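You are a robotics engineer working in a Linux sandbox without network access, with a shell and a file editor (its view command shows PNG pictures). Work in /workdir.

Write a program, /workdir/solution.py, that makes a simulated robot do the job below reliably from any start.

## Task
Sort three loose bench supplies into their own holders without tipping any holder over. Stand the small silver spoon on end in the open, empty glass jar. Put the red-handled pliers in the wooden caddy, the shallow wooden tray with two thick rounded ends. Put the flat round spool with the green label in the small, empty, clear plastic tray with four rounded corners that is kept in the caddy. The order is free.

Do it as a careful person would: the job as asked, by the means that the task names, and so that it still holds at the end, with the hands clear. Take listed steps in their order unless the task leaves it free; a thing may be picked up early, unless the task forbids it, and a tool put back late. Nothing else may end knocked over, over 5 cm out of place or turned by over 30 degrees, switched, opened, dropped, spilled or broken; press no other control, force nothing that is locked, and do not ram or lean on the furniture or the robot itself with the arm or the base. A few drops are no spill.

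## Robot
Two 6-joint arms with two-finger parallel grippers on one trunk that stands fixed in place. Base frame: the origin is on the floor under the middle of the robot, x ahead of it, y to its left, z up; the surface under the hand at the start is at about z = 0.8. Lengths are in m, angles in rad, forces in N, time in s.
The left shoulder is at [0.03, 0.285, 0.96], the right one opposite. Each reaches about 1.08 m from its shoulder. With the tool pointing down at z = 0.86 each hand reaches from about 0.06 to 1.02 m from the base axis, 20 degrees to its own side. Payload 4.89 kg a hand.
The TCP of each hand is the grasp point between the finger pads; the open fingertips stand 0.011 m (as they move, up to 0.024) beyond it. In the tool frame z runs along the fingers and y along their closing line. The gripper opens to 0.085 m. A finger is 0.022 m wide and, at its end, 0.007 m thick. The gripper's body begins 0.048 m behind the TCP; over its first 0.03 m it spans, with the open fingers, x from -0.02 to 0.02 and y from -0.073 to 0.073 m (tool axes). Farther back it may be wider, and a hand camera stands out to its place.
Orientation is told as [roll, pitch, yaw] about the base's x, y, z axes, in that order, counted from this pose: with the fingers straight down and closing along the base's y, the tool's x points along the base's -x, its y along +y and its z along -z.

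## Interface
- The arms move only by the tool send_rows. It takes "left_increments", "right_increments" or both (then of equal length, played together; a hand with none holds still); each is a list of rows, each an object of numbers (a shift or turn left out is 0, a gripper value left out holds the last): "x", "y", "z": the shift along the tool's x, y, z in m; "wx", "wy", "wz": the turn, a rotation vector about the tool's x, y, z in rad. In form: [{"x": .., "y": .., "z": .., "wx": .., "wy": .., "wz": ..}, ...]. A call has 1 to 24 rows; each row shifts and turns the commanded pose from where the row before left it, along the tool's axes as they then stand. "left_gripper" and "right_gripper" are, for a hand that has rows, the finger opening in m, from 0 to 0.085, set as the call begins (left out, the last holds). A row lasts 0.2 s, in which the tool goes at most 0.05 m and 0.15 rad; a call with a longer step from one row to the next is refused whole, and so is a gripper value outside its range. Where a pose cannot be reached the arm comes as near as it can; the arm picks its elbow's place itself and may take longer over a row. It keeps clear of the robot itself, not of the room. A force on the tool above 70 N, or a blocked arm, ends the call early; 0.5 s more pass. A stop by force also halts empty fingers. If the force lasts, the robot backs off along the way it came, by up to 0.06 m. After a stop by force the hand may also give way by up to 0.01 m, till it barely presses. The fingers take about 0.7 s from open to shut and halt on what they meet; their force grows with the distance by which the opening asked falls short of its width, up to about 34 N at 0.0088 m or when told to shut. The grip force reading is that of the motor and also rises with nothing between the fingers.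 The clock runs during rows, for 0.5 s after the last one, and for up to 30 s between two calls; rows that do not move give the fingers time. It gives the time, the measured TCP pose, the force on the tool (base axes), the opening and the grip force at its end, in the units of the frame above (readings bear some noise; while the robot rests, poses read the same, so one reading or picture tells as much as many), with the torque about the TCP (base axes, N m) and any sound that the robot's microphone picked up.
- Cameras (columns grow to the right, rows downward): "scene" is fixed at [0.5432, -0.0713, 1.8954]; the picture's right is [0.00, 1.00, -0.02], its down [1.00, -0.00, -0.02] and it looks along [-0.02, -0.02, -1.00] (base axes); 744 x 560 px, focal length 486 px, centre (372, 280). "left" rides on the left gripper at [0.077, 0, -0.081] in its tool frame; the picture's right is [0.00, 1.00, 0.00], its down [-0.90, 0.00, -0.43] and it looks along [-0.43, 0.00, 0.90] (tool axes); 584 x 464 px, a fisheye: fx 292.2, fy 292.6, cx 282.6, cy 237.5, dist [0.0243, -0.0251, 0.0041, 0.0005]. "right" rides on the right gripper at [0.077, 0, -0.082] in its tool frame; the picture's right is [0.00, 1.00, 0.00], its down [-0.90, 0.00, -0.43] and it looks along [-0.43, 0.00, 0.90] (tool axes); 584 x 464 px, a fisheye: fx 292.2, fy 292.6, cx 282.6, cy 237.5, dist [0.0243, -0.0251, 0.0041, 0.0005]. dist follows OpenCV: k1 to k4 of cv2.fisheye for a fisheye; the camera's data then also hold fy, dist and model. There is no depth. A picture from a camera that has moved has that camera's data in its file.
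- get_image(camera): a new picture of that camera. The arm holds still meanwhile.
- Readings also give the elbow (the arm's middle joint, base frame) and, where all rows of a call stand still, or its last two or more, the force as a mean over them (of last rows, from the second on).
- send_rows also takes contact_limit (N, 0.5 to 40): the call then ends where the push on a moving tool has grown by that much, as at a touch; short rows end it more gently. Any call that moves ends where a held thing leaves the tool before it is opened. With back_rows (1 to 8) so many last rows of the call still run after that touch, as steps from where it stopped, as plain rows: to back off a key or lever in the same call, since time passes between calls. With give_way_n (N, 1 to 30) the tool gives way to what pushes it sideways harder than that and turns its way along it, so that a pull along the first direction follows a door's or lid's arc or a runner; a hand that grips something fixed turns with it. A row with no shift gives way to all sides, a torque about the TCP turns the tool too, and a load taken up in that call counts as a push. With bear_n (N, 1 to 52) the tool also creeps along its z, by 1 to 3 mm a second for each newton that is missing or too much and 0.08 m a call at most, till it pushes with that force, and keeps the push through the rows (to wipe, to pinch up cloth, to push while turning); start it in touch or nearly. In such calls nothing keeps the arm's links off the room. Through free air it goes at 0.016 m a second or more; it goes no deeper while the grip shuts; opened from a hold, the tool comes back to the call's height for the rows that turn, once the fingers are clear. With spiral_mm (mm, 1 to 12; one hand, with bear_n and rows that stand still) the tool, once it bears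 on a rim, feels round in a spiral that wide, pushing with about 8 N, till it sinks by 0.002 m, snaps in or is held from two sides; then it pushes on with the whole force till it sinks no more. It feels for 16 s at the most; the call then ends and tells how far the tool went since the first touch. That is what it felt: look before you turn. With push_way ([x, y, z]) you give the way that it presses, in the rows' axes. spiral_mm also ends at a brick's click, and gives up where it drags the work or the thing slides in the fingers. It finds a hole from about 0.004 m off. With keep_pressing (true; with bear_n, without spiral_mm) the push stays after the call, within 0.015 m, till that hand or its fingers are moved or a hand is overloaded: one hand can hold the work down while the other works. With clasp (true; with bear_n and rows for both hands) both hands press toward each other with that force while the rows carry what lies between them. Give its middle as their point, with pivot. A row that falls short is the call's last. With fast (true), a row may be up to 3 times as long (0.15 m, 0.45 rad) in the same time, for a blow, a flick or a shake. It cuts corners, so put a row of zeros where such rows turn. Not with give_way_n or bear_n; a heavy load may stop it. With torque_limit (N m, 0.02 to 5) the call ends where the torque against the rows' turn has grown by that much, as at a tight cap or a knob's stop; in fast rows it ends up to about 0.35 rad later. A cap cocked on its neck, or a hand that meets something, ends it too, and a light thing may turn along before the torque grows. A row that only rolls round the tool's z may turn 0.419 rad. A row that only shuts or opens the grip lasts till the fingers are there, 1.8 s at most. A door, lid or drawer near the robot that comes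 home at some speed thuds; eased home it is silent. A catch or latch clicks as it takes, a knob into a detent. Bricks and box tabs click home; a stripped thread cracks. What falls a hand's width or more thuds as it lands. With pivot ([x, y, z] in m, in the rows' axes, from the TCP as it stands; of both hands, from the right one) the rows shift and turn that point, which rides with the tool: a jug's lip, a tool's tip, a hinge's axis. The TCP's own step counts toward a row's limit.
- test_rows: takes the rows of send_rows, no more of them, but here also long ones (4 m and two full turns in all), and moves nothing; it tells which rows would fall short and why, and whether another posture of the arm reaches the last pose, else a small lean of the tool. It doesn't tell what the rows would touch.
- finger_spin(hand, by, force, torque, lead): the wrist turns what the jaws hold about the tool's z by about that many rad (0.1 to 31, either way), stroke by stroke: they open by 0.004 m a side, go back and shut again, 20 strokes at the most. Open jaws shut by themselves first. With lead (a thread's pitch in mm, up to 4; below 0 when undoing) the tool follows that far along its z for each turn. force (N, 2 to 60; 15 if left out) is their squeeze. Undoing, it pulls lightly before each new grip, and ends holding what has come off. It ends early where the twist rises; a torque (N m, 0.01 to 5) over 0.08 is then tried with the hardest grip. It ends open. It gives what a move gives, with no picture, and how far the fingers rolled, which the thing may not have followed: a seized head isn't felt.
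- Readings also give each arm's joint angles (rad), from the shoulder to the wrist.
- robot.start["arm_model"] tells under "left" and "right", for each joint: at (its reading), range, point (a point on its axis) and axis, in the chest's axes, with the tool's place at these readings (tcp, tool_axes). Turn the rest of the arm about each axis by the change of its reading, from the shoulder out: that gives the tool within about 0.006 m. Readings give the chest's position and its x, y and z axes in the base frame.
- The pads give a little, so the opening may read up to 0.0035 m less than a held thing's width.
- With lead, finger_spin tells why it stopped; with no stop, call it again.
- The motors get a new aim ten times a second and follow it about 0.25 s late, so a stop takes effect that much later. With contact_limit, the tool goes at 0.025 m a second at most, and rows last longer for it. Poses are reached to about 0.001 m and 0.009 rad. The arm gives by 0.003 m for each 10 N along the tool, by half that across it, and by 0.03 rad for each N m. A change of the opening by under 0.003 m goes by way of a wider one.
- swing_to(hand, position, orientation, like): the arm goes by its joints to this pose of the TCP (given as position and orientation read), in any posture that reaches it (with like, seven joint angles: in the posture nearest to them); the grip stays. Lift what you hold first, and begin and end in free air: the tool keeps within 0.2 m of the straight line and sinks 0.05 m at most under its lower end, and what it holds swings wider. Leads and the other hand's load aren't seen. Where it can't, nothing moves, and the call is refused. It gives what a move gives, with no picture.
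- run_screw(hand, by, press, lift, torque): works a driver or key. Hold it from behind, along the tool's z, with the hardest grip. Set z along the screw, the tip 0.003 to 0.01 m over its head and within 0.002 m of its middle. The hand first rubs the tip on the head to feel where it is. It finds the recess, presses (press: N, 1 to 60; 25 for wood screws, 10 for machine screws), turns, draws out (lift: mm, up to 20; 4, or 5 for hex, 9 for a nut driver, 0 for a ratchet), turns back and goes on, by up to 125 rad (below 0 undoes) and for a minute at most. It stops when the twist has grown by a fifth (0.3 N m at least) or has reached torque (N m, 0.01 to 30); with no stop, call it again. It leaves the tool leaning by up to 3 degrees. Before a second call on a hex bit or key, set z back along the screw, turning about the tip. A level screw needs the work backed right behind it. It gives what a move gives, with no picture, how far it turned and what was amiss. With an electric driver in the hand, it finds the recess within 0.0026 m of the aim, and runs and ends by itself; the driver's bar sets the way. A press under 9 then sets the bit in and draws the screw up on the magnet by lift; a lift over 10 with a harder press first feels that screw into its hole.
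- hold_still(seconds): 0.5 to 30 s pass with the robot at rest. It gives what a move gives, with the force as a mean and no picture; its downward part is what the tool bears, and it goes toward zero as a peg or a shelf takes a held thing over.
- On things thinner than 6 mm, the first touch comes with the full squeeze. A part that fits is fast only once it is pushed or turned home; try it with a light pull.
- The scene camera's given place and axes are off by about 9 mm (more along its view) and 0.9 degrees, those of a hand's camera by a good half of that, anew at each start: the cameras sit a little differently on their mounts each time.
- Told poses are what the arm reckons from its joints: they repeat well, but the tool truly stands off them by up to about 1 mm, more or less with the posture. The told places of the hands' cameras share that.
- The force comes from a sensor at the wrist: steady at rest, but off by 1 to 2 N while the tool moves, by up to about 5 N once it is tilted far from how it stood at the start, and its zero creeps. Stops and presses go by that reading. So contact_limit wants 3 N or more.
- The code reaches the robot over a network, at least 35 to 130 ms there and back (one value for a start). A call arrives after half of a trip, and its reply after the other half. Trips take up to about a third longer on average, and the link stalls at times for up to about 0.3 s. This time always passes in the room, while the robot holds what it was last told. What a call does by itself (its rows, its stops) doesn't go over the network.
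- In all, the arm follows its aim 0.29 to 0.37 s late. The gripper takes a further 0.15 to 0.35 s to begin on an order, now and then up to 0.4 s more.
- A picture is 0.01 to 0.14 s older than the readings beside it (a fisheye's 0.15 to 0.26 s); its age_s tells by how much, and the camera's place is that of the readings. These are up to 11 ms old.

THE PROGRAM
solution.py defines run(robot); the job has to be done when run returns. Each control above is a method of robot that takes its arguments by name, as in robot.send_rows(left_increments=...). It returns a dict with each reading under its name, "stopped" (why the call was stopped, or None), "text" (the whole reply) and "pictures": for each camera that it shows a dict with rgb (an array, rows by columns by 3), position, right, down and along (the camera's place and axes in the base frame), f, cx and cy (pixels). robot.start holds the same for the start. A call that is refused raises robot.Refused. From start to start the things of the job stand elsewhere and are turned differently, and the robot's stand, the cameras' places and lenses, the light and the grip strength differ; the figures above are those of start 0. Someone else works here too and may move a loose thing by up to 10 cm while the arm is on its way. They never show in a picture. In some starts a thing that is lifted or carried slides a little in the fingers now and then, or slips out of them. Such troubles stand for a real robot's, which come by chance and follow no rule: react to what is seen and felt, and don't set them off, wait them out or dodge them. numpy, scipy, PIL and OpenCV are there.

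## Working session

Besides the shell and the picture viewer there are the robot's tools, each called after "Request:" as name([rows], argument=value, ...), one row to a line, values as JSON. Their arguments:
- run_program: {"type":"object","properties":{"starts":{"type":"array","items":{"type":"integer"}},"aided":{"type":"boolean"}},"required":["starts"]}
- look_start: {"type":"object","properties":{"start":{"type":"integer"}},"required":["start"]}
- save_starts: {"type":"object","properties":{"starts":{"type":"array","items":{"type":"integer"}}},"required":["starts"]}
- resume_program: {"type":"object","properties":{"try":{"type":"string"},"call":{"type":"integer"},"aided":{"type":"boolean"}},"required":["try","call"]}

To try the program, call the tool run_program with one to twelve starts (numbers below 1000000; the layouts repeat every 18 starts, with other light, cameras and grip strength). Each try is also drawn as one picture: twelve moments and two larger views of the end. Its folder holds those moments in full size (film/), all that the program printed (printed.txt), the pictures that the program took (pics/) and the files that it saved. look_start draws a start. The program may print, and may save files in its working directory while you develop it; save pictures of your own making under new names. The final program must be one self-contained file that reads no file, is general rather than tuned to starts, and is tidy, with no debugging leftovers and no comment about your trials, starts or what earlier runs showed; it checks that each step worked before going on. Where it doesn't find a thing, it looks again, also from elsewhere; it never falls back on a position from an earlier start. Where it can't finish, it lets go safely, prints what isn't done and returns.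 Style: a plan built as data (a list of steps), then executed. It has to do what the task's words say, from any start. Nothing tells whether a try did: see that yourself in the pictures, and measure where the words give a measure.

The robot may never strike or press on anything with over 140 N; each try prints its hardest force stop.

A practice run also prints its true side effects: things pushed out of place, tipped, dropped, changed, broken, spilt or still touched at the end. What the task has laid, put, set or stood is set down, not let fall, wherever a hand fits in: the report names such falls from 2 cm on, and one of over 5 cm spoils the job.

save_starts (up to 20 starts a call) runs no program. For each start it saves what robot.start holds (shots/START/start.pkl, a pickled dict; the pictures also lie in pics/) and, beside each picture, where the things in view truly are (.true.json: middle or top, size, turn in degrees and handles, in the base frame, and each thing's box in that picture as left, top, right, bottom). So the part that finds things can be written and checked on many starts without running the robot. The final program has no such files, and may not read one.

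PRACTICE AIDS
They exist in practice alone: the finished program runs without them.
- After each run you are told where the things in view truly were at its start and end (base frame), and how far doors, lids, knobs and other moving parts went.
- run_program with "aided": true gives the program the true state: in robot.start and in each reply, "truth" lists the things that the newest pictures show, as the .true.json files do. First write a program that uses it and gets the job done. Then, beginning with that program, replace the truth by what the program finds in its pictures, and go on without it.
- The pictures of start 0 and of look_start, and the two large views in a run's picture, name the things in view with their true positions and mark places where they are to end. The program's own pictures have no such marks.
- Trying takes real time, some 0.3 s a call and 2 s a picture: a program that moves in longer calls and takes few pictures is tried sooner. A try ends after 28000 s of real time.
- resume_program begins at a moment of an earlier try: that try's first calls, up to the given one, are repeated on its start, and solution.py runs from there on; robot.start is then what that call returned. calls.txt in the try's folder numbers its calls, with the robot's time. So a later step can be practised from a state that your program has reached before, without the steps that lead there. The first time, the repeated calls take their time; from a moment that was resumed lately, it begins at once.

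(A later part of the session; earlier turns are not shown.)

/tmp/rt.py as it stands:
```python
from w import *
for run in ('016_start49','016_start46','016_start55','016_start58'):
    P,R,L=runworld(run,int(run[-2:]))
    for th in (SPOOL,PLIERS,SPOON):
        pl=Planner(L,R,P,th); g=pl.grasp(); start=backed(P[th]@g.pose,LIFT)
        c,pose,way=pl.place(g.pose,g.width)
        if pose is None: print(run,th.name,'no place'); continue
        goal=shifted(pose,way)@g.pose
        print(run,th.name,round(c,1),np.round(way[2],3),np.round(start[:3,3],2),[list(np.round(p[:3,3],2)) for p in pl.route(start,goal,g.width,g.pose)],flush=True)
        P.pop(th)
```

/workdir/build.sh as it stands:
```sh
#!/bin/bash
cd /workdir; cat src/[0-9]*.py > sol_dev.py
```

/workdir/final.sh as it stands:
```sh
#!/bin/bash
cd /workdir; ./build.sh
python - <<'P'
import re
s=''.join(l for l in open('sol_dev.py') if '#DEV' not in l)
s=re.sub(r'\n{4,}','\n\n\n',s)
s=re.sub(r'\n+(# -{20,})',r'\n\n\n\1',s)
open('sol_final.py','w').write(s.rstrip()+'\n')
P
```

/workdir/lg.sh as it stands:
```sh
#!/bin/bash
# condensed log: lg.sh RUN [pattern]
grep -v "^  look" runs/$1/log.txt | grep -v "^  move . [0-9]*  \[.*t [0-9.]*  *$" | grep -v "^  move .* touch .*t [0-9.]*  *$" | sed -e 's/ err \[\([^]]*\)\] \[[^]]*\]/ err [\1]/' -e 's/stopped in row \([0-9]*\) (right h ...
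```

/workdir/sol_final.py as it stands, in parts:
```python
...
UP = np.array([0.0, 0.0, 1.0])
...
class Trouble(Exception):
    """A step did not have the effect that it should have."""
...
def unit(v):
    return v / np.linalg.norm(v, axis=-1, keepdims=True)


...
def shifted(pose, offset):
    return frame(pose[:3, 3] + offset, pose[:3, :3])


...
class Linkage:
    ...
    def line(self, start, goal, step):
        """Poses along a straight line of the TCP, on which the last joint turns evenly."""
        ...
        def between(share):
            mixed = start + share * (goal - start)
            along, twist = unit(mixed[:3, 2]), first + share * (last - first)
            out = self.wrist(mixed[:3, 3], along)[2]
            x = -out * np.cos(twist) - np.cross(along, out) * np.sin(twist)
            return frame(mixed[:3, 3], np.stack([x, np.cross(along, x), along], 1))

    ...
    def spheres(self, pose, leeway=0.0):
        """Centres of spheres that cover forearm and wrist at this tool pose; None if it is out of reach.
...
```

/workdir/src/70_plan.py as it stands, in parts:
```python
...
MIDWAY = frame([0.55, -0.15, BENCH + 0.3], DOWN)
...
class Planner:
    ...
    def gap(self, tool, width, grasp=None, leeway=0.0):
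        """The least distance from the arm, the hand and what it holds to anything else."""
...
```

```bash
cd /workdir && python - <<'E'
from ed import *
between('70_plan.py','''        """The lowest clear way to a goal''','''    def spool_places''','''        """The lowest clear way to a goal: up, across and down. A load is kept low till the goal is near."""
        def raised(pose, z):
            pose = shifted(pose, UP * (z - pose[2, 3]))
            inward = unit((self.linkage.foot - pose[:3, 3]) * [1, 1, 0])
            tries = (shifted(pose, inward * pull) for pull in np.arange(0, 0.1, 0.01))
            return next((each for each in tries if self.linkage.spheres(each) is not None), pose)

        def clear(corners):
            return all(self.gap(pose, width, grasp, 1) > 0.017
                       for a, b in zip(corners, corners[1:]) for pose in self.linkage.line(a, b, 0.02))

        across, low = (goal - start)[:3, 3] * [1, 1, 0], []
        if grasp is not None and np.linalg.norm(across) > 0.18:
            near = shifted(start, across - 0.15 * unit(across))
            stretches = ([raised(start, z), raised(near, z)] for z in np.arange(start[2, 3], goal[2, 3], 0.015))
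            low = next(filter(clear, stretches), [])
        start = low[-1] if low else start
        for detour, rise in itertools.product(([], [MIDWAY]), np.arange(0, 0.3, 0.015)):
            corners = [raised(pose, max(start[2, 3], goal[2, 3]) + rise) for pose in (start, *detour, goal)]
            if clear(corners):
                return [*low, *corners, goal]
        raise Trouble("there is no clear way for the hand")

''')
E
./final.sh; awk 'length>120' sol_final.py; cd /tmp && timeout 550 python rt.py 2>&1 | sed 's/np.float64//g' | tr -d '()' | tail -20
```

```text
016_start49 spool 1.3 0.01 [ 0.66 -0.19  0.87] [[0.66, -0.19, 0.91], [0.62, 0.04, 0.91], [0.62, 0.04, 0.89]]
016_start49 pliers 6.2 0.048 [ 0.97 -0.08  0.87] [[0.97, -0.08, 0.91], [0.54, 0.19, 0.91], [0.54, 0.19, 0.88]]
016_start49 spoon 8.0 0.08 [ 0.42 -0.15  0.87] [[0.42, -0.15, 0.9], [0.63, -0.18, 0.9], [0.63, -0.18, 1.02], [0.78, -0.21, 1.02], [0.78, -0.21, 0.99]]
016_start46 spool 1.5 0.01 [ 0.49 -0.16  0.87] [[0.49, -0.16, 0.91], [0.42, 0.09, 0.91], [0.42, 0.09, 0.89]]
016_start46 pliers 4.4 0.048 [ 0.62 -0.05  0.87] [[0.62, -0.05, 0.9], [0.32, 0.2, 0.9], [0.32, 0.2, 0.87]]
016_start46 spoon 8.0 0.08 [ 0.31 -0.11  0.87] [[0.31, -0.11, 0.98], [0.46, -0.14, 0.98], [0.46, -0.14, 1.02], [0.61, -0.16, 1.02], [0.61, -0.16, 0.99]]
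016_start55 spool 1.0 0.01 [ 0.62 -0.16  0.87] [[0.62, -0.16, 0.91], [0.62, 0.04, 0.91], [0.62, 0.04, 0.89]]
016_start55 pliers 7.1 0.048 [ 0.92 -0.1   0.87] [[0.92, -0.1, 0.91], [0.52, 0.15, 0.91], [0.52, 0.15, 0.88]]
016_start55 spoon no place
016_start58 spool 1.5 0.01 [ 0.45 -0.09  0.87] [[0.45, -0.09, 0.91], [0.42, 0.09, 0.91], [0.42, 0.09, 0.89]]
016_start58 pliers 3.7 0.048 [ 0.76 -0.06  0.87] [[0.76, -0.06, 0.9], [0.32, 0.2, 0.9], [0.32, 0.2, 0.87]]
016_start58 spoon 4.9 0.08 [ 0.24 -0.11  0.87] [[0.24, -0.11, 0.9], [0.27, -0.13, 0.9], [0.27, -0.13, 1.01], [0.41, -0.18, 1.01], [0.41, -0.18, 0.99]]
```

```bash
cd /workdir && ./build.sh && cp sol_dev.py solution.py && python -c "import solution"
```

```text
(no output)
```

Request:
run_program(starts=[59,60,61,62,63,64,65,66,67,68,69,70], aided=true)

```text
start 59: the program ran to its end; ended at 353 s after 208 calls; force stops 0; side effects: none; picture: runs/017_start59/film.png
truly, at the start (base frame, m): bead spoon middle [0.333, -0.116, 0.807], turned 117.0 degrees; empty bead jar middle [0.597, -0.101, 0.839], turned -67.0 degrees; pliers middle [0.922, -0.078, 0.808], turned 168.0 degrees; wooden caddy middle [0.421, 0.226, 0.828], turned 83.0 degrees; stretch cord spool middle [0.471, -0.026, 0.806], turned 112.0 degrees; clear spool tray middle [0.473, 0.138, 0.812], turned 83.0 degrees; cleaner lid middle [0.581, -0.25, 0.916], turned to -0.0 degrees (shut 0.0, open 100.0); ultrasonic cleaner middle [0.597, -0.25, 0.855], turned 90.0 degrees; cleaner start key middle [0.681, -0.25, 0.854], slid to -0.0 (shut 0.0, open 0.002); ultrasonic cleaner plug middle [0.308, -0.2, 0.885], turned 90.0 degrees; ultrasonic cleaner cord middle [0.396, -0.228, 0.811]; glue carton middle [0.501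, 0.265, 0.818], turned 83.0 degrees; small glue bottle middle [0.501, 0.273, 0.815], turned 160.0 degrees; beading wire spool middle [0.441, 0.209, 0.812], turned 32.0 degrees; bead reamer middle [0.466, 0.287, 0.81], turned 82.0 degrees; beaded bangle middle [0.56, -0.41, 0.804], turned 90.0 degrees
truly, at the end (base frame, m): bead spoon middle [0.607, -0.103, 0.865], turned 162.0 degrees; empty bead jar middle [0.597, -0.101, 0.839], turned -67.0 degrees; pliers middle [0.362, 0.25, 0.813], turned -97.0 degrees; wooden caddy middle [0.421, 0.225, 0.828], turned 83.0 degrees; stretch cord spool middle [0.472, 0.139, 0.812], turned -12.0 degrees; clear spool tray middle [0.473, 0.138, 0.812], turned 84.0 degrees; cleaner lid middle [0.581, -0.25, 0.916], turned to -0.0 degrees (shut 0.0, open 100.0); ultrasonic cleaner middle [0.597, -0.25, 0.855], turned 90.0 degrees; cleaner start key middle [0.681, -0.25, 0.854], slid to -0.0 (shut 0.0, open 0.002); ultrasonic cleaner plug middle [0.308, -0.2, 0.885], turned 90.0 degrees; ultrasonic cleaner cord middle [0.396, -0.228, 0.811]; needle case cap middle [0.529, 0.062, 0.818], turned 83.0 degrees; beaded bangle middle [0.56, -0.41, 0.804], turned 90.0 degrees; silver cuff middle [0.828, -0.185, 0.816], turned 0.0 degrees; beaded bangle middle [0.47, -0.41, 0.804], turned 90.0 degrees; water jug middle [0.73, -0.43, 0.872], turned -180.0 degrees
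truly, parts that move: cleaner lid turns from 0 (shut) to 100 (open) degrees: -0 at the start, -0 to -0 on the way, -0 at the end; cleaner start key slides from 0 (shut) to 2 (open) mm: -0 at the start, -0 to -0 on the way, -0 at the end; tweezer leg turns from 0 (shut) to 2 (open) degrees: -0 at the start, -0 to 0.5 on the way, 0 at the end

start 60: the program ran to its end; ended at 391 s after 226 calls; force stops 0; side effects: none; picture: runs/017_start60/film.png
truly, at the start (base frame, m): bead spoon middle [0.48, -0.1, 0.807], turned 90.0 degrees; empty bead jar middle [0.646, -0.158, 0.839], turned 33.0 degrees; pliers middle [0.966, -0.103, 0.808], turned 146.0 degrees; wooden caddy middle [0.571, 0.176, 0.828], turned 83.0 degrees; stretch cord spool middle [0.554, -0.146, 0.806], turned -100.0 degrees; clear spool tray middle [0.623, 0.088, 0.812], turned 83.0 degrees; cleaner lid middle [0.731, -0.3, 0.916], turned to -0.0 degrees (shut 0.0, open 100.0); ultrasonic cleaner plug middle [0.458, -0.25, 0.885], turned 90.0 degrees; ultrasonic cleaner middle [0.747, -0.3, 0.855], turned 90.0 degrees; ultrasonic cleaner cord middle [0.546, -0.278, 0.811]; cleaner start key middle [0.831, -0.3, 0.854], slid to -0.0 (shut 0.0, open 0.002); spool plug middle [0.539, 0.135, 0.811], turned 90.0 degrees; beading wire spool middle [0.591, 0.159, 0.812], turned 32.0 degrees; beaded bangle middle [0.62, -0.46, 0.804], turned 90.0 degrees; clear thread spool middle [0.547, 0.088, 0.81], turned 90.0 degrees; beaded bangle middle [0.71, -0.46, 0.804], turned 90.0 degrees
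truly, at the end (base frame, m): bead spoon middle [0.652, -0.166, 0.865], turned 129.0 degrees; empty bead jar middle [0.646, -0.158, 0.839], turned 33.0 degrees; pliers middle [0.507, 0.201, 0.813], turned -97.0 degrees; wooden caddy middle [0.571, 0.175, 0.828], turned 83.0 degrees; stretch cord spool middle [0.621, 0.086, 0.812], turned -99.0 degrees; clear spool tray middle [0.623, 0.088, 0.812], turned 83.0 degrees; ultrasonic cleaner plug middle [0.458, -0.25, 0.885], turned 90.0 degrees; cleaner lid middle [0.731, -0.3, 0.916], turned to -0.0 degrees (shut 0.0, open 100.0); ultrasonic cleaner cord middle [0.546, -0.278, 0.811]; needle case cap middle [0.678, 0.012, 0.818], turned 83.0 degrees; ultrasonic cleaner middle [0.747, -0.3, 0.855], turned 90.0 degrees; clear thread spool middle [0.546, 0.088, 0.81], turned 90.0 degrees; cleaner start key middle [0.831, -0.3, 0.854], slid to -0.0 (shut 0.0, open 0.002); spool plug middle [0.539, 0.135, 0.811], turned 90.0 degrees; UV resin lamp plug middle [0.458, 0.66, 0.885], turned 90.0 degrees; beading wire spool middle [0.591, 0.159, 0.812], turned 32.0 degrees
truly, parts that move: cleaner lid turns from 0 (shut) to 100 (open) degrees: -0 at the start, -0 to -0 on the way, -0 at the end; cleaner start key slides from 0 (shut) to 2 (open) mm: -0 at the start, -0 to -0 on the way, -0 at the end; tweezer leg turns from 0 (shut) to 2 (open) degrees: -0 at the start, -0 to 0.9 on the way, -0 at the end
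put the spool in the clear tray: no spool between the fingers

start 61: the program ran to its end; ended at 351 s after 215 calls; force stops 0; side effects: none; picture: runs/017_start61/film.png
truly, at the start (base frame, m): bead spoon middle [0.444, -0.172, 0.807], turned 162.0 degrees; empty bead jar middle [0.57, -0.136, 0.839], turned -161.0 degrees; pliers middle [0.964, -0.155, 0.808], turned 139.0 degrees; wooden caddy middle [0.521, 0.126, 0.828], turned 83.0 degrees; stretch cord spool middle [0.739, -0.186, 0.806], turned -40.0 degrees; clear spool tray middle [0.573, 0.038, 0.812], turned 83.0 degrees; cleaner lid middle [0.681, -0.35, 0.916], turned to -0.0 degrees (shut 0.0, open 100.0); ultrasonic cleaner plug middle [0.408, -0.3, 0.885], turned 90.0 degrees; ultrasonic cleaner middle [0.697, -0.35, 0.855], turned 90.0 degrees; ultrasonic cleaner cord middle [0.496, -0.328, 0.811]; cleaner start key middle [0.781, -0.35, 0.854], slid to -0.0 (shut 0.0, open 0.002); glue carton middle [0.601, 0.165, 0.818], turned 83.0 degrees; small glue bottle middle [0.601, 0.173, 0.815], turned 160.0 degrees; beading wire spool middle [0.541, 0.109, 0.812], turned 32.0 degrees; bead reamer middle [0.566, 0.187, 0.81], turned 82.0 degrees; tweezer leg middle [0.517, 0.217, 0.809], turned to -0.0 degrees (shut 0.0, open 2.0)
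truly, at the end (base frame, m): bead spoon middle [0.572, -0.126, 0.865], turned -101.0 degrees; empty bead jar middle [0.57, -0.136, 0.839], turned -161.0 degrees; pliers middle [0.457, 0.141, 0.813], turned -96.0 degrees; wooden caddy middle [0.521, 0.125, 0.828], turned 83.0 degrees; stretch cord spool middle [0.574, 0.039, 0.812], turned -104.0 degrees; clear spool tray middle [0.573, 0.038, 0.812], turned 83.0 degrees; ultrasonic cleaner plug middle [0.408, -0.3, 0.885], turned 90.0 degrees; cleaner lid middle [0.681, -0.35, 0.916], turned to -0.0 degrees (shut 0.0, open 100.0); needle case cap middle [0.629, -0.038, 0.818], turned 83.0 degrees; ultrasonic cleaner cord middle [0.496, -0.328, 0.811]; clear thread spool middle [0.496, 0.038, 0.81], turned 90.0 degrees; ultrasonic cleaner middle [0.697, -0.35, 0.855], turned 90.0 degrees; spool plug middle [0.489, 0.085, 0.811], turned 90.0 degrees; beading wire spool middle [0.541, 0.109, 0.812], turned 32.0 degrees; UV resin lamp plug middle [0.408, 0.61, 0.885], turned 90.0 degrees; cleaner start key middle [0.781, -0.35, 0.854], slid to -0.0 (shut 0.0, open 0.002)
truly, parts that move: cleaner lid turns from 0 (shut) to 100 (open) degrees: -0 at the start, -0 to -0 on the way, -0 at the end; cleaner start key slides from 0 (shut) to 2 (open) mm: -0 at the start, -0 to -0 on the way, -0 at the end; tweezer leg turns from 0 (shut) to 2 (open) degrees: -0 at the start, -0 to 0.1 on the way, -0 at the end
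put the spool in the clear tray: no spool between the fingers

start 62: the program ran to its end; ended at 358 s after 209 calls; force stops 0; side effects: none; picture: runs/017_start62/film.png
truly, at the start (base frame, m): bead spoon middle [0.499, -0.239, 0.807], turned 87.0 degrees; empty bead jar middle [0.788, -0.228, 0.839], turned 0.0 degrees; pliers middle [0.876, -0.135, 0.808], turned 174.0 degrees; wooden caddy middle [0.571, 0.076, 0.828], turned 83.0 degrees; stretch cord spool middle [0.603, -0.217, 0.806], turned -20.0 degrees; clear spool tray middle [0.623, -0.012, 0.812], turned 83.0 degrees; ultrasonic cleaner plug middle [0.458, -0.35, 0.885], turned 90.0 degrees; spool plug middle [0.539, 0.035, 0.811], turned 90.0 degrees; clear thread spool middle [0.547, -0.011, 0.81], turned 90.0 degrees; beading wire spool middle [0.591, 0.059, 0.812], turned 32.0 degrees; tweezer leg middle [0.567, 0.167, 0.809], turned to -0.0 degrees (shut 0.0, open 2.0); steel tweezers middle [0.572, 0.169, 0.806], turned 16.0 degrees; bead reamer middle [0.616, 0.137, 0.81], turned 82.0 degrees; cleaner lid middle [0.731, -0.4, 0.916], turned to -0.0 degrees (shut 0.0, open 100.0); glue carton middle [0.651, 0.115, 0.818], turned 83.0 degrees; ultrasonic cleaner cord middle [0.546, -0.378, 0.811]
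truly, at the end (base frame, m): bead spoon middle [0.797, -0.232, 0.865], turned 157.0 degrees; empty bead jar middle [0.788, -0.228, 0.839], turned 0.0 degrees; pliers middle [0.512, 0.099, 0.813], turned -90.0 degrees; wooden caddy middle [0.571, 0.076, 0.828], turned 83.0 degrees; stretch cord spool middle [0.624, -0.01, 0.812], turned -165.0 degrees; clear spool tray middle [0.623, -0.012, 0.812], turned 83.0 degrees; ultrasonic cleaner plug middle [0.458, -0.35, 0.885], turned 90.0 degrees; needle case cap middle [0.679, -0.088, 0.818], turned 83.0 degrees; clear thread spool middle [0.547, -0.011, 0.81], turned 90.0 degrees; spool plug middle [0.539, 0.035, 0.811], turned 90.0 degrees; beading wire spool middle [0.591, 0.059, 0.812], turned 32.0 degrees; cleaner lid middle [0.731, -0.4, 0.916], turned to -0.0 degrees (shut 0.0, open 100.0); ultrasonic cleaner cord middle [0.546, -0.378, 0.811]; UV resin lamp plug middle [0.458, 0.56, 0.885], turned 90.0 degrees; glue carton middle [0.651, 0.115, 0.818], turned 83.0 degrees; bead reamer middle [0.616, 0.137, 0.81], turned 82.0 degrees
truly, parts that move: tweezer leg turns from 0 (shut) to 2 (open) degrees: -0 at the start, -0 to 0.3 on the way, -0 at the end; cleaner lid turns from 0 (shut) to 100 (open) degrees: -0 at the start, -0 to -0 on the way, -0 at the end; cleaner start key slides from 0 (shut) to 2 (open) mm: -0 at the start, -0 to -0 on the way, -0 at the end

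start 63: the program ran to its end; ended at 626 s after 337 calls; force stops 0; side effects: none; picture: runs/017_start63/film.png
truly, at the start (base frame, m): bead spoon middle [0.433, -0.107, 0.807], turned 98.0 degrees; empty bead jar middle [0.563, -0.197, 0.839], turned 51.0 degrees; pliers middle [0.835, -0.077, 0.808], turned -13.0 degrees; wooden caddy middle [0.571, 0.176, 0.828], turned 83.0 degrees; stretch cord spool middle [0.58, -0.1, 0.806], turned 90.0 degrees; clear spool tray middle [0.623, 0.088, 0.812], turned 83.0 degrees; ultrasonic cleaner plug middle [0.458, -0.25, 0.885], turned 90.0 degrees; spool plug middle [0.539, 0.135, 0.811], turned 90.0 degrees; beading wire spool middle [0.591, 0.159, 0.812], turned 32.0 degrees; clear thread spool middle [0.547, 0.088, 0.81], turned 90.0 degrees; glue carton middle [0.651, 0.215, 0.818], turned 83.0 degrees; bead reamer middle [0.616, 0.237, 0.81], turned 82.0 degrees; tweezer leg middle [0.567, 0.267, 0.809], turned to -0.0 degrees (shut 0.0, open 2.0); steel tweezers middle [0.572, 0.268, 0.806], turned 16.0 degrees; needle case cap middle [0.679, 0.012, 0.818], turned 83.0 degrees; cleaner lid middle [0.731, -0.3, 0.916], turned to -0.0 degrees (shut 0.0, open 100.0)
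truly, at the end (base frame, m): bead spoon middle [0.575, -0.21, 0.872], turned 125.0 degrees; empty bead jar middle [0.563, -0.197, 0.839], turned 51.0 degrees; pliers middle [0.513, 0.206, 0.813], turned -96.0 degrees; wooden caddy middle [0.571, 0.176, 0.828], turned 83.0 degrees; stretch cord spool middle [0.624, 0.088, 0.812], turned 0.0 degrees; clear spool tray middle [0.623, 0.088, 0.812], turned 83.0 degrees; ultrasonic cleaner plug middle [0.458, -0.25, 0.885], turned 90.0 degrees; cleaner lid middle [0.731, -0.3, 0.916], turned to -0.0 degrees (shut 0.0, open 100.0); ultrasonic cleaner cord middle [0.546, -0.278, 0.811]; needle case cap middle [0.679, 0.012, 0.818], turned 83.0 degrees; ultrasonic cleaner middle [0.747, -0.3, 0.855], turned 90.0 degrees; clear thread spool middle [0.547, 0.088, 0.81], turned 90.0 degrees; cleaner start key middle [0.831, -0.3, 0.854], slid to -0.0 (shut 0.0, open 0.002); spool plug middle [0.539, 0.135, 0.811], turned 90.0 degrees; UV resin lamp plug middle [0.458, 0.66, 0.885], turned 90.0 degrees; beading wire spool middle [0.591, 0.159, 0.812], turned 32.0 degrees
truly, parts that move: tweezer leg turns from 0 (shut) to 2 (open) degrees: -0 at the start, -0 to 0.9 on the way, 0.1 at the end; cleaner lid turns from 0 (shut) to 100 (open) degrees: -0 at the start, -0 to -0 on the way, -0 at the end; cleaner start key slides from 0 (shut) to 2 (open) mm: -0 at the start, -0 to -0 on the way, -0 at the end
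stand the spoon in the jar: the spoon slipped out of the fingers
stand the spoon in the jar: the spoon slipped out of the fingers
stand the spoon in the jar: could not keep the spoon in sight
stand the spoon in the jar: the spoon slipped out of the fingers

start 64: the program ran to its end; ended at 363 s after 200 calls; force stops 0; side effects: none; picture: runs/017_start64/film.png
truly, at the start (base frame, m): bead spoon middle [0.331, -0.139, 0.807], turned -60.0 degrees; empty bead jar middle [0.613, -0.164, 0.839], turned -93.0 degrees; pliers middle [0.619, -0.062, 0.808], turned -6.0 degrees; wooden caddy middle [0.371, 0.176, 0.828], turned 83.0 degrees; stretch cord spool middle [0.491, -0.158, 0.806], turned 46.0 degrees; clear spool tray middle [0.423, 0.088, 0.812], turned 83.0 degrees; cleaner lid middle [0.531, -0.3, 0.916], turned to -0.0 degrees (shut 0.0, open 100.0); water jug middle [0.68, -0.48, 0.872], turned -180.0 degrees; cleaner start key middle [0.631, -0.3, 0.854], slid to -0.0 (shut 0.0, open 0.002); ultrasonic cleaner middle [0.547, -0.3, 0.855], turned 90.0 degrees; gold bangle middle [0.8, -0.365, 0.81], turned 90.0 degrees; beaded bangle middle [0.51, -0.46, 0.804], turned 90.0 degrees; felt polishing wheel middle [0.5, -0.648, 0.91], turned to -3600.0 degrees (shut -3600.0, open 3600.0); repair tray middle [0.8, -0.3, 0.807], turned 90.0 degrees; leaf charm middle [0.572, 0.204, 0.812], turned 94.0 degrees; teardrop blank middle [0.608, 0.165, 0.812], turned 28.0 degrees
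truly, at the end (base frame, m): bead spoon middle [0.627, -0.175, 0.872], turned 140.0 degrees; empty bead jar middle [0.613, -0.164, 0.839], turned -94.0 degrees; pliers middle [0.311, 0.203, 0.813], turned -98.0 degrees; wooden caddy middle [0.371, 0.176, 0.828], turned 83.0 degrees; stretch cord spool middle [0.422, 0.088, 0.812], turned 27.0 degrees; clear spool tray middle [0.423, 0.088, 0.812], turned 83.0 degrees; cleaner lid middle [0.531, -0.3, 0.916], turned to -0.0 degrees (shut 0.0, open 100.0); cleaner start key middle [0.631, -0.3, 0.854], slid to -0.0 (shut 0.0, open 0.002); ultrasonic cleaner middle [0.547, -0.3, 0.855], turned 90.0 degrees; needle case cap middle [0.479, 0.012, 0.818], turned 83.0 degrees; ultrasonic cleaner plug middle [0.258, -0.25, 0.885], turned 90.0 degrees; silver cuff middle [0.778, -0.235, 0.816], turned 0.0 degrees; ultrasonic cleaner cord middle [0.346, -0.278, 0.811]; long packet of beads middle [0.697, 0.039, 0.803], turned 93.0 degrees; repair tray middle [0.8, -0.3, 0.807], turned 90.0 degrees; UV lamp start key middle [0.53, 0.695, 0.892], slid to -0.0 (shut 0.0, open 0.002)
truly, parts that move: cleaner lid turns from 0 (shut) to 100 (open) degrees: -0 at the start, -0 to -0 on the way, -0 at the end; cleaner start key slides from 0 (shut) to 2 (open) mm: -0 at the start, -0 to -0 on the way, -0 at the end; felt polishing wheel turns from -3600 (shut) to 3600 (open) degrees: -3600 at the start, -3600 to -3600 on the way, -3600 at the end; UV lamp start key slides from 0 (shut) to 2 (open) mm: -0 at the start, -0 to -0 on the way, -0 at the end; tweezer leg turns from 0 (shut) to 2 (open) degrees: -0 at the start, -0 to 0.6 on the way, 0 at the end
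stand the spoon in the jar: no spoon between the fingers

start 65: the program ran to its end; ended at 345 s after 206 calls; force stops 0; side effects: none; picture: runs/017_start65/film.png
truly, at the start (base frame, m): bead spoon middle [0.482, -0.23, 0.807], turned -165.0 degrees; empty bead jar middle [0.661, -0.222, 0.839], turned -110.0 degrees; pliers middle [0.775, -0.145, 0.808], turned 79.0 degrees; wooden caddy middle [0.521, 0.126, 0.828], turned 83.0 degrees; stretch cord spool middle [0.439, -0.137, 0.806], turned 35.0 degrees; clear spool tray middle [0.573, 0.038, 0.812], turned 83.0 degrees; ultrasonic cleaner plug middle [0.408, -0.3, 0.885], turned 90.0 degrees; beading wire spool middle [0.541, 0.109, 0.812], turned 32.0 degrees; glue carton middle [0.601, 0.165, 0.818], turned 83.0 degrees; spool plug middle [0.489, 0.085, 0.811], turned 90.0 degrees; bead reamer middle [0.566, 0.187, 0.81], turned 82.0 degrees; clear thread spool middle [0.497, 0.038, 0.81], turned 90.0 degrees; cleaner lid middle [0.681, -0.35, 0.916], turned to -0.0 degrees (shut 0.0, open 100.0); tweezer leg middle [0.517, 0.217, 0.809], turned to -0.0 degrees (shut 0.0, open 2.0); steel tweezers middle [0.522, 0.218, 0.806], turned 16.0 degrees; needle case cap middle [0.629, -0.038, 0.818], turned 83.0 degrees
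truly, at the end (base frame, m): bead spoon middle [0.671, -0.223, 0.865], turned 177.0 degrees; empty bead jar middle [0.661, -0.222, 0.839], turned -111.0 degrees; pliers middle [0.459, 0.151, 0.813], turned -95.0 degrees; wooden caddy middle [0.52, 0.124, 0.828], turned 83.0 degrees; stretch cord spool middle [0.571, 0.038, 0.812], turned -59.0 degrees; clear spool tray middle [0.572, 0.037, 0.812], turned 83.0 degrees; ultrasonic cleaner plug middle [0.408, -0.3, 0.885], turned 90.0 degrees; cleaner lid middle [0.681, -0.35, 0.916], turned to -0.0 degrees (shut 0.0, open 100.0); needle case cap middle [0.628, -0.04, 0.818], turned 83.0 degrees; ultrasonic cleaner cord middle [0.496, -0.328, 0.811]; clear thread spool middle [0.496, 0.037, 0.81], turned 90.0 degrees; ultrasonic cleaner middle [0.697, -0.35, 0.855], turned 90.0 degrees; spool plug middle [0.489, 0.084, 0.811], turned 90.0 degrees; beading wire spool middle [0.54, 0.108, 0.812], turned 32.0 degrees; UV resin lamp plug middle [0.408, 0.61, 0.885], turned 90.0 degrees; cleaner start key middle [0.781, -0.35, 0.854], slid to -0.0 (shut 0.0, open 0.002)
truly, parts that move: cleaner lid turns from 0 (shut) to 100 (open) degrees: -0 at the start, -0 to -0 on the way, -0 at the end; tweezer leg turns from 0 (shut) to 2 (open) degrees: -0 at the start, -0 to 1.1 on the way, -0 at the end; cleaner start key slides from 0 (shut) to 2 (open) mm: -0 at the start, -0 to -0 on the way, -0 at the end
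stand the spoon in the jar: the spoon slipped out of the fingers

start 66: the program ran to its end; ended at 540 s after 294 calls; force stops 0; side effects: pin was pushed out of place; pliers was let fall 3 cm into its place; picture: runs/017_start66/film.png
truly, at the start (base frame, m): bead spoon middle [0.43, -0.1, 0.807], turned 90.0 degrees; empty bead jar middle [0.627, -0.093, 0.839], turned -68.0 degrees; pliers middle [0.832, -0.027, 0.808], turned -176.0 degrees; wooden caddy middle [0.521, 0.176, 0.828], turned 83.0 degrees; stretch cord spool middle [0.516, -0.172, 0.806], turned -108.0 degrees; clear spool tray middle [0.573, 0.088, 0.812], turned 83.0 degrees; ultrasonic cleaner plug middle [0.408, -0.25, 0.885], turned 90.0 degrees; cleaner lid middle [0.681, -0.3, 0.916], turned to -0.0 degrees (shut 0.0, open 100.0); tweezer leg middle [0.517, 0.267, 0.809], turned to -0.0 degrees (shut 0.0, open 2.0); steel tweezers middle [0.522, 0.268, 0.806], turned 16.0 degrees; bead reamer middle [0.566, 0.237, 0.81], turned 82.0 degrees; glue carton middle [0.601, 0.215, 0.818], turned 83.0 degrees; beading wire spool middle [0.541, 0.159, 0.812], turned 32.0 degrees; spool plug middle [0.489, 0.135, 0.811], turned 90.0 degrees; clear thread spool middle [0.497, 0.088, 0.81], turned 90.0 degrees; marked zip packet middle [0.694, 0.281, 0.817], turned 136.0 degrees
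truly, at the end (base frame, m): bead spoon middle [0.636, -0.099, 0.865], turned 147.0 degrees; empty bead jar middle [0.627, -0.093, 0.839], turned -68.0 degrees; pliers middle [0.471, 0.202, 0.813], turned -95.0 degrees; wooden caddy middle [0.521, 0.175, 0.828], turned 83.0 degrees; stretch cord spool middle [0.573, 0.088, 0.812], turned 136.0 degrees; clear spool tray middle [0.573, 0.088, 0.812], turned 83.0 degrees; cleaner lid middle [0.681, -0.3, 0.916], turned to -0.0 degrees (shut 0.0, open 100.0); ultrasonic cleaner plug middle [0.408, -0.25, 0.885], turned 90.0 degrees; ultrasonic cleaner cord middle [0.496, -0.278, 0.811]; ultrasonic cleaner middle [0.697, -0.3, 0.855], turned 90.0 degrees; needle case cap middle [0.629, 0.012, 0.818], turned 83.0 degrees; cleaner start key middle [0.781, -0.3, 0.854], slid to -0.0 (shut 0.0, open 0.002); clear thread spool middle [0.496, 0.087, 0.81], turned 91.0 degrees; spool plug middle [0.52, 0.116, 0.811], turned -156.0 degrees; UV resin lamp plug middle [0.408, 0.66, 0.885], turned 90.0 degrees; beading wire spool middle [0.541, 0.159, 0.812], turned 32.0 degrees
truly, parts that move: cleaner lid turns from 0 (shut) to 100 (open) degrees: -0 at the start, -0 to -0 on the way, -0 at the end; tweezer leg turns from 0 (shut) to 2 (open) degrees: -0 at the start, -0 to 0.1 on the way, 0.1 at the end; cleaner start key slides from 0 (shut) to 2 (open) mm: -0 at the start, -0 to -0 on the way, -0 at the end
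put the pliers in the caddy: the pliers slipped out of the fingers
put the pliers in the caddy: the fingers did not shut well on the pliers
put the pliers in the caddy: the pliers slipped out of the fingers
stand the spoon in the jar: the spoon slipped out of the fingers
stand the spoon in the jar: the spoon slipped out of the fingers

start 67: the program ran to its end; ended at 385 s after 220 calls; force stops 0; side effects: none; picture: runs/017_start67/film.png
truly, at the start (base frame, m): bead spoon middle [0.455, -0.148, 0.807], turned 0.0 degrees; empty bead jar middle [0.776, -0.208, 0.839], turned 160.0 degrees; pliers middle [1.024, -0.08, 0.808], turned 5.0 degrees; wooden caddy middle [0.571, 0.126, 0.828], turned 83.0 degrees; stretch cord spool middle [0.665, -0.187, 0.806], turned 121.0 degrees; clear spool tray middle [0.623, 0.038, 0.812], turned 83.0 degrees; ultrasonic cleaner plug middle [0.458, -0.3, 0.885], turned 90.0 degrees; tweezer leg middle [0.567, 0.217, 0.809], turned to -0.0 degrees (shut 0.0, open 2.0); beading wire spool middle [0.591, 0.109, 0.812], turned 32.0 degrees; steel tweezers middle [0.572, 0.218, 0.806], turned 16.0 degrees; spool plug middle [0.539, 0.085, 0.811], turned 90.0 degrees; bead reamer middle [0.616, 0.187, 0.81], turned 82.0 degrees; glue carton middle [0.651, 0.165, 0.818], turned 83.0 degrees; clear thread spool middle [0.547, 0.038, 0.81], turned 90.0 degrees; ultrasonic cleaner cord middle [0.546, -0.328, 0.811]; cleaner lid middle [0.731, -0.35, 0.916], turned to -0.0 degrees (shut 0.0, open 100.0)
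truly, at the end (base frame, m): bead spoon middle [0.785, -0.213, 0.865], turned 153.0 degrees; empty bead jar middle [0.776, -0.208, 0.839], turned 160.0 degrees; pliers middle [0.511, 0.126, 0.813], turned -106.0 degrees; wooden caddy middle [0.571, 0.126, 0.828], turned 83.0 degrees; stretch cord spool middle [0.624, 0.036, 0.812], turned 3.0 degrees; clear spool tray middle [0.625, 0.036, 0.812], turned 82.0 degrees; ultrasonic cleaner plug middle [0.458, -0.3, 0.885], turned 90.0 degrees; cleaner lid middle [0.731, -0.35, 0.916], turned to -0.0 degrees (shut 0.0, open 100.0); needle case cap middle [0.679, -0.038, 0.818], turned 83.0 degrees; ultrasonic cleaner cord middle [0.546, -0.328, 0.811]; clear thread spool middle [0.547, 0.038, 0.81], turned 90.0 degrees; spool plug middle [0.539, 0.085, 0.811], turned 90.0 degrees; ultrasonic cleaner middle [0.747, -0.35, 0.855], turned 90.0 degrees; UV resin lamp plug middle [0.458, 0.61, 0.885], turned 90.0 degrees; beading wire spool middle [0.596, 0.109, 0.812], turned 31.0 degrees; cleaner start key middle [0.831, -0.35, 0.854], slid to -0.0 (shut 0.0, open 0.002)
truly, parts that move: tweezer leg turns from 0 (shut) to 2 (open) degrees: -0 at the start, -0 to -0 on the way, -0 at the end; cleaner lid turns from 0 (shut) to 100 (open) degrees: -0 at the start, -0 to -0 on the way, -0 at the end; cleaner start key slides from 0 (shut) to 2 (open) mm: -0 at the start, -0 to -0 on the way, -0 at the end
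put the spool in the clear tray: no spool between the fingers
put the pliers in the caddy: the fingers did not shut well on the pliers

start 68: the program ran to its end; ended at 372 s after 208 calls; force stops 0; side effects: none; picture: runs/017_start68/film.png
truly, at the start (base frame, m): bead spoon middle [0.48, -0.15, 0.807], turned 90.0 degrees; empty bead jar middle [0.699, -0.13, 0.839], turned -179.0 degrees; pliers middle [0.945, -0.112, 0.808], turned -29.0 degrees; wooden caddy middle [0.571, 0.126, 0.828], turned 83.0 degrees; stretch cord spool middle [0.612, -0.162, 0.806], turned -152.0 degrees; clear spool tray middle [0.623, 0.038, 0.812], turned 83.0 degrees; ultrasonic cleaner plug middle [0.458, -0.3, 0.885], turned 90.0 degrees; cleaner lid middle [0.731, -0.35, 0.916], turned to -0.0 degrees (shut 0.0, open 100.0); tweezer leg middle [0.567, 0.217, 0.809], turned to -0.0 degrees (shut 0.0, open 2.0); steel tweezers middle [0.572, 0.219, 0.806], turned 16.0 degrees; ultrasonic cleaner cord middle [0.546, -0.328, 0.811]; bead reamer middle [0.616, 0.187, 0.81], turned 82.0 degrees; glue carton middle [0.651, 0.165, 0.818], turned 83.0 degrees; beading wire spool middle [0.591, 0.109, 0.812], turned 32.0 degrees; spool plug middle [0.539, 0.085, 0.811], turned 90.0 degrees; ultrasonic cleaner middle [0.747, -0.35, 0.855], turned 90.0 degrees
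truly, at the end (base frame, m): bead spoon middle [0.69, -0.119, 0.872], turned -46.0 degrees; empty bead jar middle [0.699, -0.13, 0.839], turned -179.0 degrees; pliers middle [0.514, 0.154, 0.813], turned -120.0 degrees; wooden caddy middle [0.57, 0.125, 0.828], turned 83.0 degrees; stretch cord spool middle [0.622, 0.038, 0.812], turned 145.0 degrees; clear spool tray middle [0.622, 0.038, 0.812], turned 83.0 degrees; ultrasonic cleaner plug middle [0.458, -0.3, 0.885], turned 90.0 degrees; cleaner lid middle [0.731, -0.35, 0.916], turned to -0.0 degrees (shut 0.0, open 100.0); needle case cap middle [0.678, -0.038, 0.818], turned 83.0 degrees; ultrasonic cleaner cord middle [0.546, -0.328, 0.811]; clear thread spool middle [0.546, 0.038, 0.81], turned 90.0 degrees; spool plug middle [0.539, 0.085, 0.811], turned 90.0 degrees; ultrasonic cleaner middle [0.747, -0.35, 0.855], turned 90.0 degrees; UV resin lamp plug middle [0.458, 0.61, 0.885], turned 90.0 degrees; beading wire spool middle [0.59, 0.109, 0.812], turned 32.0 degrees; cleaner start key middle [0.831, -0.35, 0.854], slid to -0.0 (shut 0.0, open 0.002)
truly, parts that move: cleaner lid turns from 0 (shut) to 100 (open) degrees: -0 at the start, -0 to -0 on the way, -0 at the end; tweezer leg turns from 0 (shut) to 2 (open) degrees: -0 at the start, -0 to -0 on the way, -0 at the end; cleaner start key slides from 0 (shut) to 2 (open) mm: -0 at the start, -0 to -0 on the way, -0 at the end
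stand the spoon in the jar: the spoon slipped out of the fingers

start 69: the program ran to its end; ended at 454 s after 267 calls; force stops 0; side effects: none; picture: runs/017_start69/film.png
truly, at the start (base frame, m): bead spoon middle [0.547, -0.163, 0.807], turned -168.0 degrees; empty bead jar middle [0.792, -0.197, 0.839], turned -112.0 degrees; pliers middle [0.914, -0.187, 0.808], turned 120.0 degrees; wooden caddy middle [0.571, 0.076, 0.828], turned 83.0 degrees; stretch cord spool middle [0.549, -0.262, 0.806], turned -15.0 degrees; clear spool tray middle [0.623, -0.012, 0.812], turned 83.0 degrees; ultrasonic cleaner plug middle [0.458, -0.35, 0.885], turned 90.0 degrees; cleaner lid middle [0.731, -0.4, 0.916], turned to -0.0 degrees (shut 0.0, open 100.0); ultrasonic cleaner cord middle [0.546, -0.378, 0.811]; spool plug middle [0.539, 0.035, 0.811], turned 90.0 degrees; clear thread spool middle [0.547, -0.011, 0.81], turned 90.0 degrees; beading wire spool middle [0.591, 0.059, 0.812], turned 32.0 degrees; ultrasonic cleaner middle [0.747, -0.4, 0.855], turned 90.0 degrees; tweezer leg middle [0.567, 0.167, 0.809], turned to -0.0 degrees (shut 0.0, open 2.0); steel tweezers middle [0.572, 0.169, 0.806], turned 16.0 degrees; bead reamer middle [0.616, 0.137, 0.81], turned 82.0 degrees
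truly, at the end (base frame, m): bead spoon middle [0.801, -0.191, 0.865], turned -146.0 degrees; empty bead jar middle [0.792, -0.197, 0.839], turned -112.0 degrees; pliers middle [0.51, 0.098, 0.813], turned -116.0 degrees; wooden caddy middle [0.57, 0.074, 0.828], turned 83.0 degrees; stretch cord spool middle [0.621, -0.013, 0.812], turned -95.0 degrees; clear spool tray middle [0.622, -0.014, 0.812], turned 83.0 degrees; ultrasonic cleaner plug middle [0.458, -0.35, 0.885], turned 90.0 degrees; needle case cap middle [0.677, -0.091, 0.818], turned 83.0 degrees; clear thread spool middle [0.545, -0.013, 0.81], turned 90.0 degrees; spool plug middle [0.538, 0.034, 0.811], turned 90.0 degrees; beading wire spool middle [0.59, 0.057, 0.812], turned 32.0 degrees; cleaner lid middle [0.731, -0.4, 0.916], turned to -0.0 degrees (shut 0.0, open 100.0); ultrasonic cleaner cord middle [0.546, -0.378, 0.811]; UV resin lamp plug middle [0.458, 0.56, 0.885], turned 90.0 degrees; glue carton middle [0.65, 0.113, 0.818], turned 82.0 degrees; bead reamer middle [0.616, 0.135, 0.81], turned 82.0 degrees
truly, parts that move: cleaner lid turns from 0 (shut) to 100 (open) degrees: -0 at the start, -0 to -0 on the way, -0 at the end; tweezer leg turns from 0 (shut) to 2 (open) degrees: -0 at the start, -0 to -0 on the way, -0 at the end; cleaner start key slides from 0 (shut) to 2 (open) mm: -0 at the start, -0 to -0 on the way, -0 at the end
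put the spool in the clear tray: no spool between the fingers
put the spool in the clear tray: the spool slipped out of the fingers
stand the spoon in the jar: the spoon slipped out of the fingers

start 70: the program ran to its end; ended at 416 s after 250 calls; force stops 0; side effects: none; picture: runs/017_start70/film.png
truly, at the start (base frame, m): bead spoon middle [0.257, -0.101, 0.807], turned 27.0 degrees; empty bead jar middle [0.499, -0.142, 0.839], turned 162.0 degrees; pliers middle [0.604, -0.097, 0.808], turned -87.0 degrees; wooden caddy middle [0.371, 0.176, 0.828], turned 83.0 degrees; stretch cord spool middle [0.395, -0.141, 0.806], turned 26.0 degrees; clear spool tray middle [0.423, 0.088, 0.812], turned 83.0 degrees; cleaner lid middle [0.531, -0.3, 0.916], turned to -0.0 degrees (shut 0.0, open 100.0); cleaner start key middle [0.631, -0.3, 0.854], slid to -0.0 (shut 0.0, open 0.002); ultrasonic cleaner middle [0.547, -0.3, 0.855], turned 90.0 degrees; silver cuff middle [0.778, -0.235, 0.816], turned 0.0 degrees; leaf charm middle [0.572, 0.204, 0.812], turned 94.0 degrees; teardrop blank middle [0.608, 0.165, 0.812], turned 28.0 degrees; water jug middle [0.68, -0.48, 0.872], turned -180.0 degrees; tangle of chain middle [0.588, 0.168, 0.807], turned 90.0 degrees; tangle of chain middle [0.57, 0.191, 0.807], turned 90.0 degrees; eye pin middle [0.615, 0.208, 0.815], turned -31.0 degrees
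truly, at the end (base frame, m): bead spoon middle [0.515, -0.151, 0.872], turned 148.0 degrees; empty bead jar middle [0.499, -0.142, 0.839], turned 162.0 degrees; pliers middle [0.315, 0.203, 0.813], turned -96.0 degrees; wooden caddy middle [0.371, 0.176, 0.828], turned 83.0 degrees; stretch cord spool middle [0.422, 0.088, 0.812], turned -51.0 degrees; clear spool tray middle [0.423, 0.088, 0.812], turned 83.0 degrees; cleaner lid middle [0.531, -0.3, 0.916], turned to -0.0 degrees (shut 0.0, open 100.0); cleaner start key middle [0.631, -0.3, 0.854], slid to -0.0 (shut 0.0, open 0.002); ultrasonic cleaner middle [0.547, -0.3, 0.855], turned 90.0 degrees; needle case cap middle [0.479, 0.012, 0.818], turned 83.0 degrees; silver cuff middle [0.778, -0.235, 0.816], turned 0.0 degrees; ultrasonic cleaner plug middle [0.258, -0.25, 0.885], turned 90.0 degrees; ultrasonic cleaner cord middle [0.346, -0.278, 0.811]; long packet of beads middle [0.697, 0.039, 0.803], turned 93.0 degrees; repair tray middle [0.8, -0.3, 0.807], turned 90.0 degrees; water jug middle [0.68, -0.48, 0.872], turned -180.0 degrees
truly, parts that move: cleaner lid turns from 0 (shut) to 100 (open) degrees: -0 at the start, -0 to -0 on the way, -0 at the end; cleaner start key slides from 0 (shut) to 2 (open) mm: -0 at the start, -0 to -0 on the way, -0 at the end; UV lamp start key slides from 0 (shut) to 2 (open) mm: -0 at the start, -0 to -0 on the way, -0 at the end; tweezer leg turns from 0 (shut) to 2 (open) degrees: -0 at the start, -0 to 0.2 on the way, 0.1 at the end
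```

```bash
cd /workdir; ./lg.sh 017_start66 | sed -n "/== fetch .'pliers/,/== fetch .'spoon/p" | cut -c1-135 | head -70
```

```text
== fetch ['pliers', 'caddy']
 grasp options 176 direct 4.8 any 0.7
 grasp pliers 0.7 [2 0 21.7] [180 0 -6.] 0.068 True
 find pliers 1 [(0.58, '[834.1 -33.4 800.] [0 0 -176.9]')] [0.58, 0.55, 0.28, 0.22, 0.22] moved 2.0
 bottom 0.53 [2.2 -0.1 0.] [0 0 0.4]
 grip 0 -> 0.0504 41.6 F [0.6, 2.8, 2.9] t 196.1 
 rise 0.0002
 TRUE pliers (0.832, -0.026, 0.808) -178.0 1 (0.798, 0.817) in tool [-1 7 14.]
 taken [0 -0.6 0.] [0 0 0.1]
 TRUE pliers (0.833, -0.027, 0.854) -179.0 1 (0.845, 0.864) in tool [-2 7 15.]
 held pliers 0.49 0.51 change [1.8 0.6 1.1] [5.6 -7 -1.5]
== lay_pliers ['pliers', 'caddy']
 place [470 207.7 805.] [0 0 -96.4]
 move r 19 [0.6768 0.0692 0.9026] err [207.5 -136.1 27.8] w 0.0 F [0.9, -1.1, -1.1] t 209.8 LEFT row 11
 grip 0.02 -> 0.0199 0.0 F [-0.3, 0.1, -0.2] t 211.2 
!! the pliers slipped out of the fingers
== fetch ['pliers', 'caddy']
 TRUE pliers (0.768, 0.003, 0.811) -177.0 6 (0.8, 0.821) in tool [-10 -108 135.]
 propped []
 find pliers 2 [(0.46, '[769.6 -4.7 800.] [0 0 -175.9]')] [0.46, 0.28, 0.21, 0.16] moved 166.5
 grasp options 226 direct 4.4 any 0.4
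 grasp pliers 0.0 [2 0 21.7] [180 0 -0.] 0.068 True
 find pliers 1 [(0.55, '[770.4 -3.6 800.] [0 0 -176.]')] [0.55, 0.51, 0.32, 0.28, 0.22] moved 1.5
 bottom 0.48 [-1.7 -0.4 0.] [0 0 0.4]
 grip 0 -> 0.0499 41.8 F [-2.0, 5.1, 12.6] t 246.6 
 rise 0.0055
 grip 0.068 -> 0.0688 0.1 F [-0.2, 0.0, -0.3] t 248.5 
!! the fingers did not shut well on the pliers
== fetch ['pliers', 'caddy']
 TRUE pliers (0.768, 0.007, 0.811) -178.0 8 (0.8, 0.822) in tool [12 10 143.]
 propped []
 find pliers 2 [(0.51, '[768.9 0.5 800.] [0 0 -176.4]')] [0.51, 0.31, 0.23, 0.2] moved 5.1
 grasp options 242 direct 8.4 any 4.4
 grasp pliers 0.0 [2 0 21.7] [180 0 -0.] 0.068 True
 find pliers 1 [(0.56, '[769.8 0.4 800.] [0 0 -176.4]')] [0.56, 0.52, 0.32, 0.24, 0.22] moved 0.9
 bottom 0.49 [0.8 -0.4 0.] [0 0 0.3]
 move r 2 touch [0.7671 0.0004 0.8232] err [-0.2 -0.2 1.6] w 0.0688 F [-0.2, -0.8, 0.3] t 281.3 TOUCH
 grip 0 -> 0.0496 41.6 F [0.8, 1.4, 9.0] t 283.6 
 rise 0.0063
 TRUE pliers (0.768, 0.008, 0.812) -177.0 8 (0.8, 0.823) in tool [-1 7 16.]
 taken [0 0 0.] [0 0 0.5]
 TRUE pliers (0.767, 0.007, 0.854) -177.0 7 (0.843, 0.865) in tool [0 7 16.]
 held pliers 0.49 0.5 change [1.3 -0.1 0.3] [-0.1 0.1 0.]
== lay_pliers ['pliers', 'caddy']
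 place [469.5 203.7 805.] [0 0 -96.4]
 TRUE pliers (0.465, 0.203, 0.864) -96.0 16 (0.85, 0.879) in tool [-1 4 19.]
 under caddy 0.26
 held pliers 0.35 0.41 change [2.5 -0.7 0.9] [0.1 -1.5 0.1]
 move r 10 touch [0.4696 0.2019 0.8803] err [0.4 0.3 49.4] w 0.0175 F [-0.4, -0.2, -0.4] t 302.6 TOUCH
 grip 0.02 -> 0.0199 0.1 F [-0.1, 0.1, -0.3] t 305.1 
!! the pliers slipped out of the fingers
 TRUE pliers (0.471, 0.202, 0.813) -95.0 2 (0.802, 0.824) in tool [18 -2 138.]
 rating 0.32 [18.5 41.6 10.3] [3.5 2.4 176.3]
 check pliers [479.7 201.1 810.3] [3.5 2.4 -100.1] True
== fetch ['spoon', 'jar']
```

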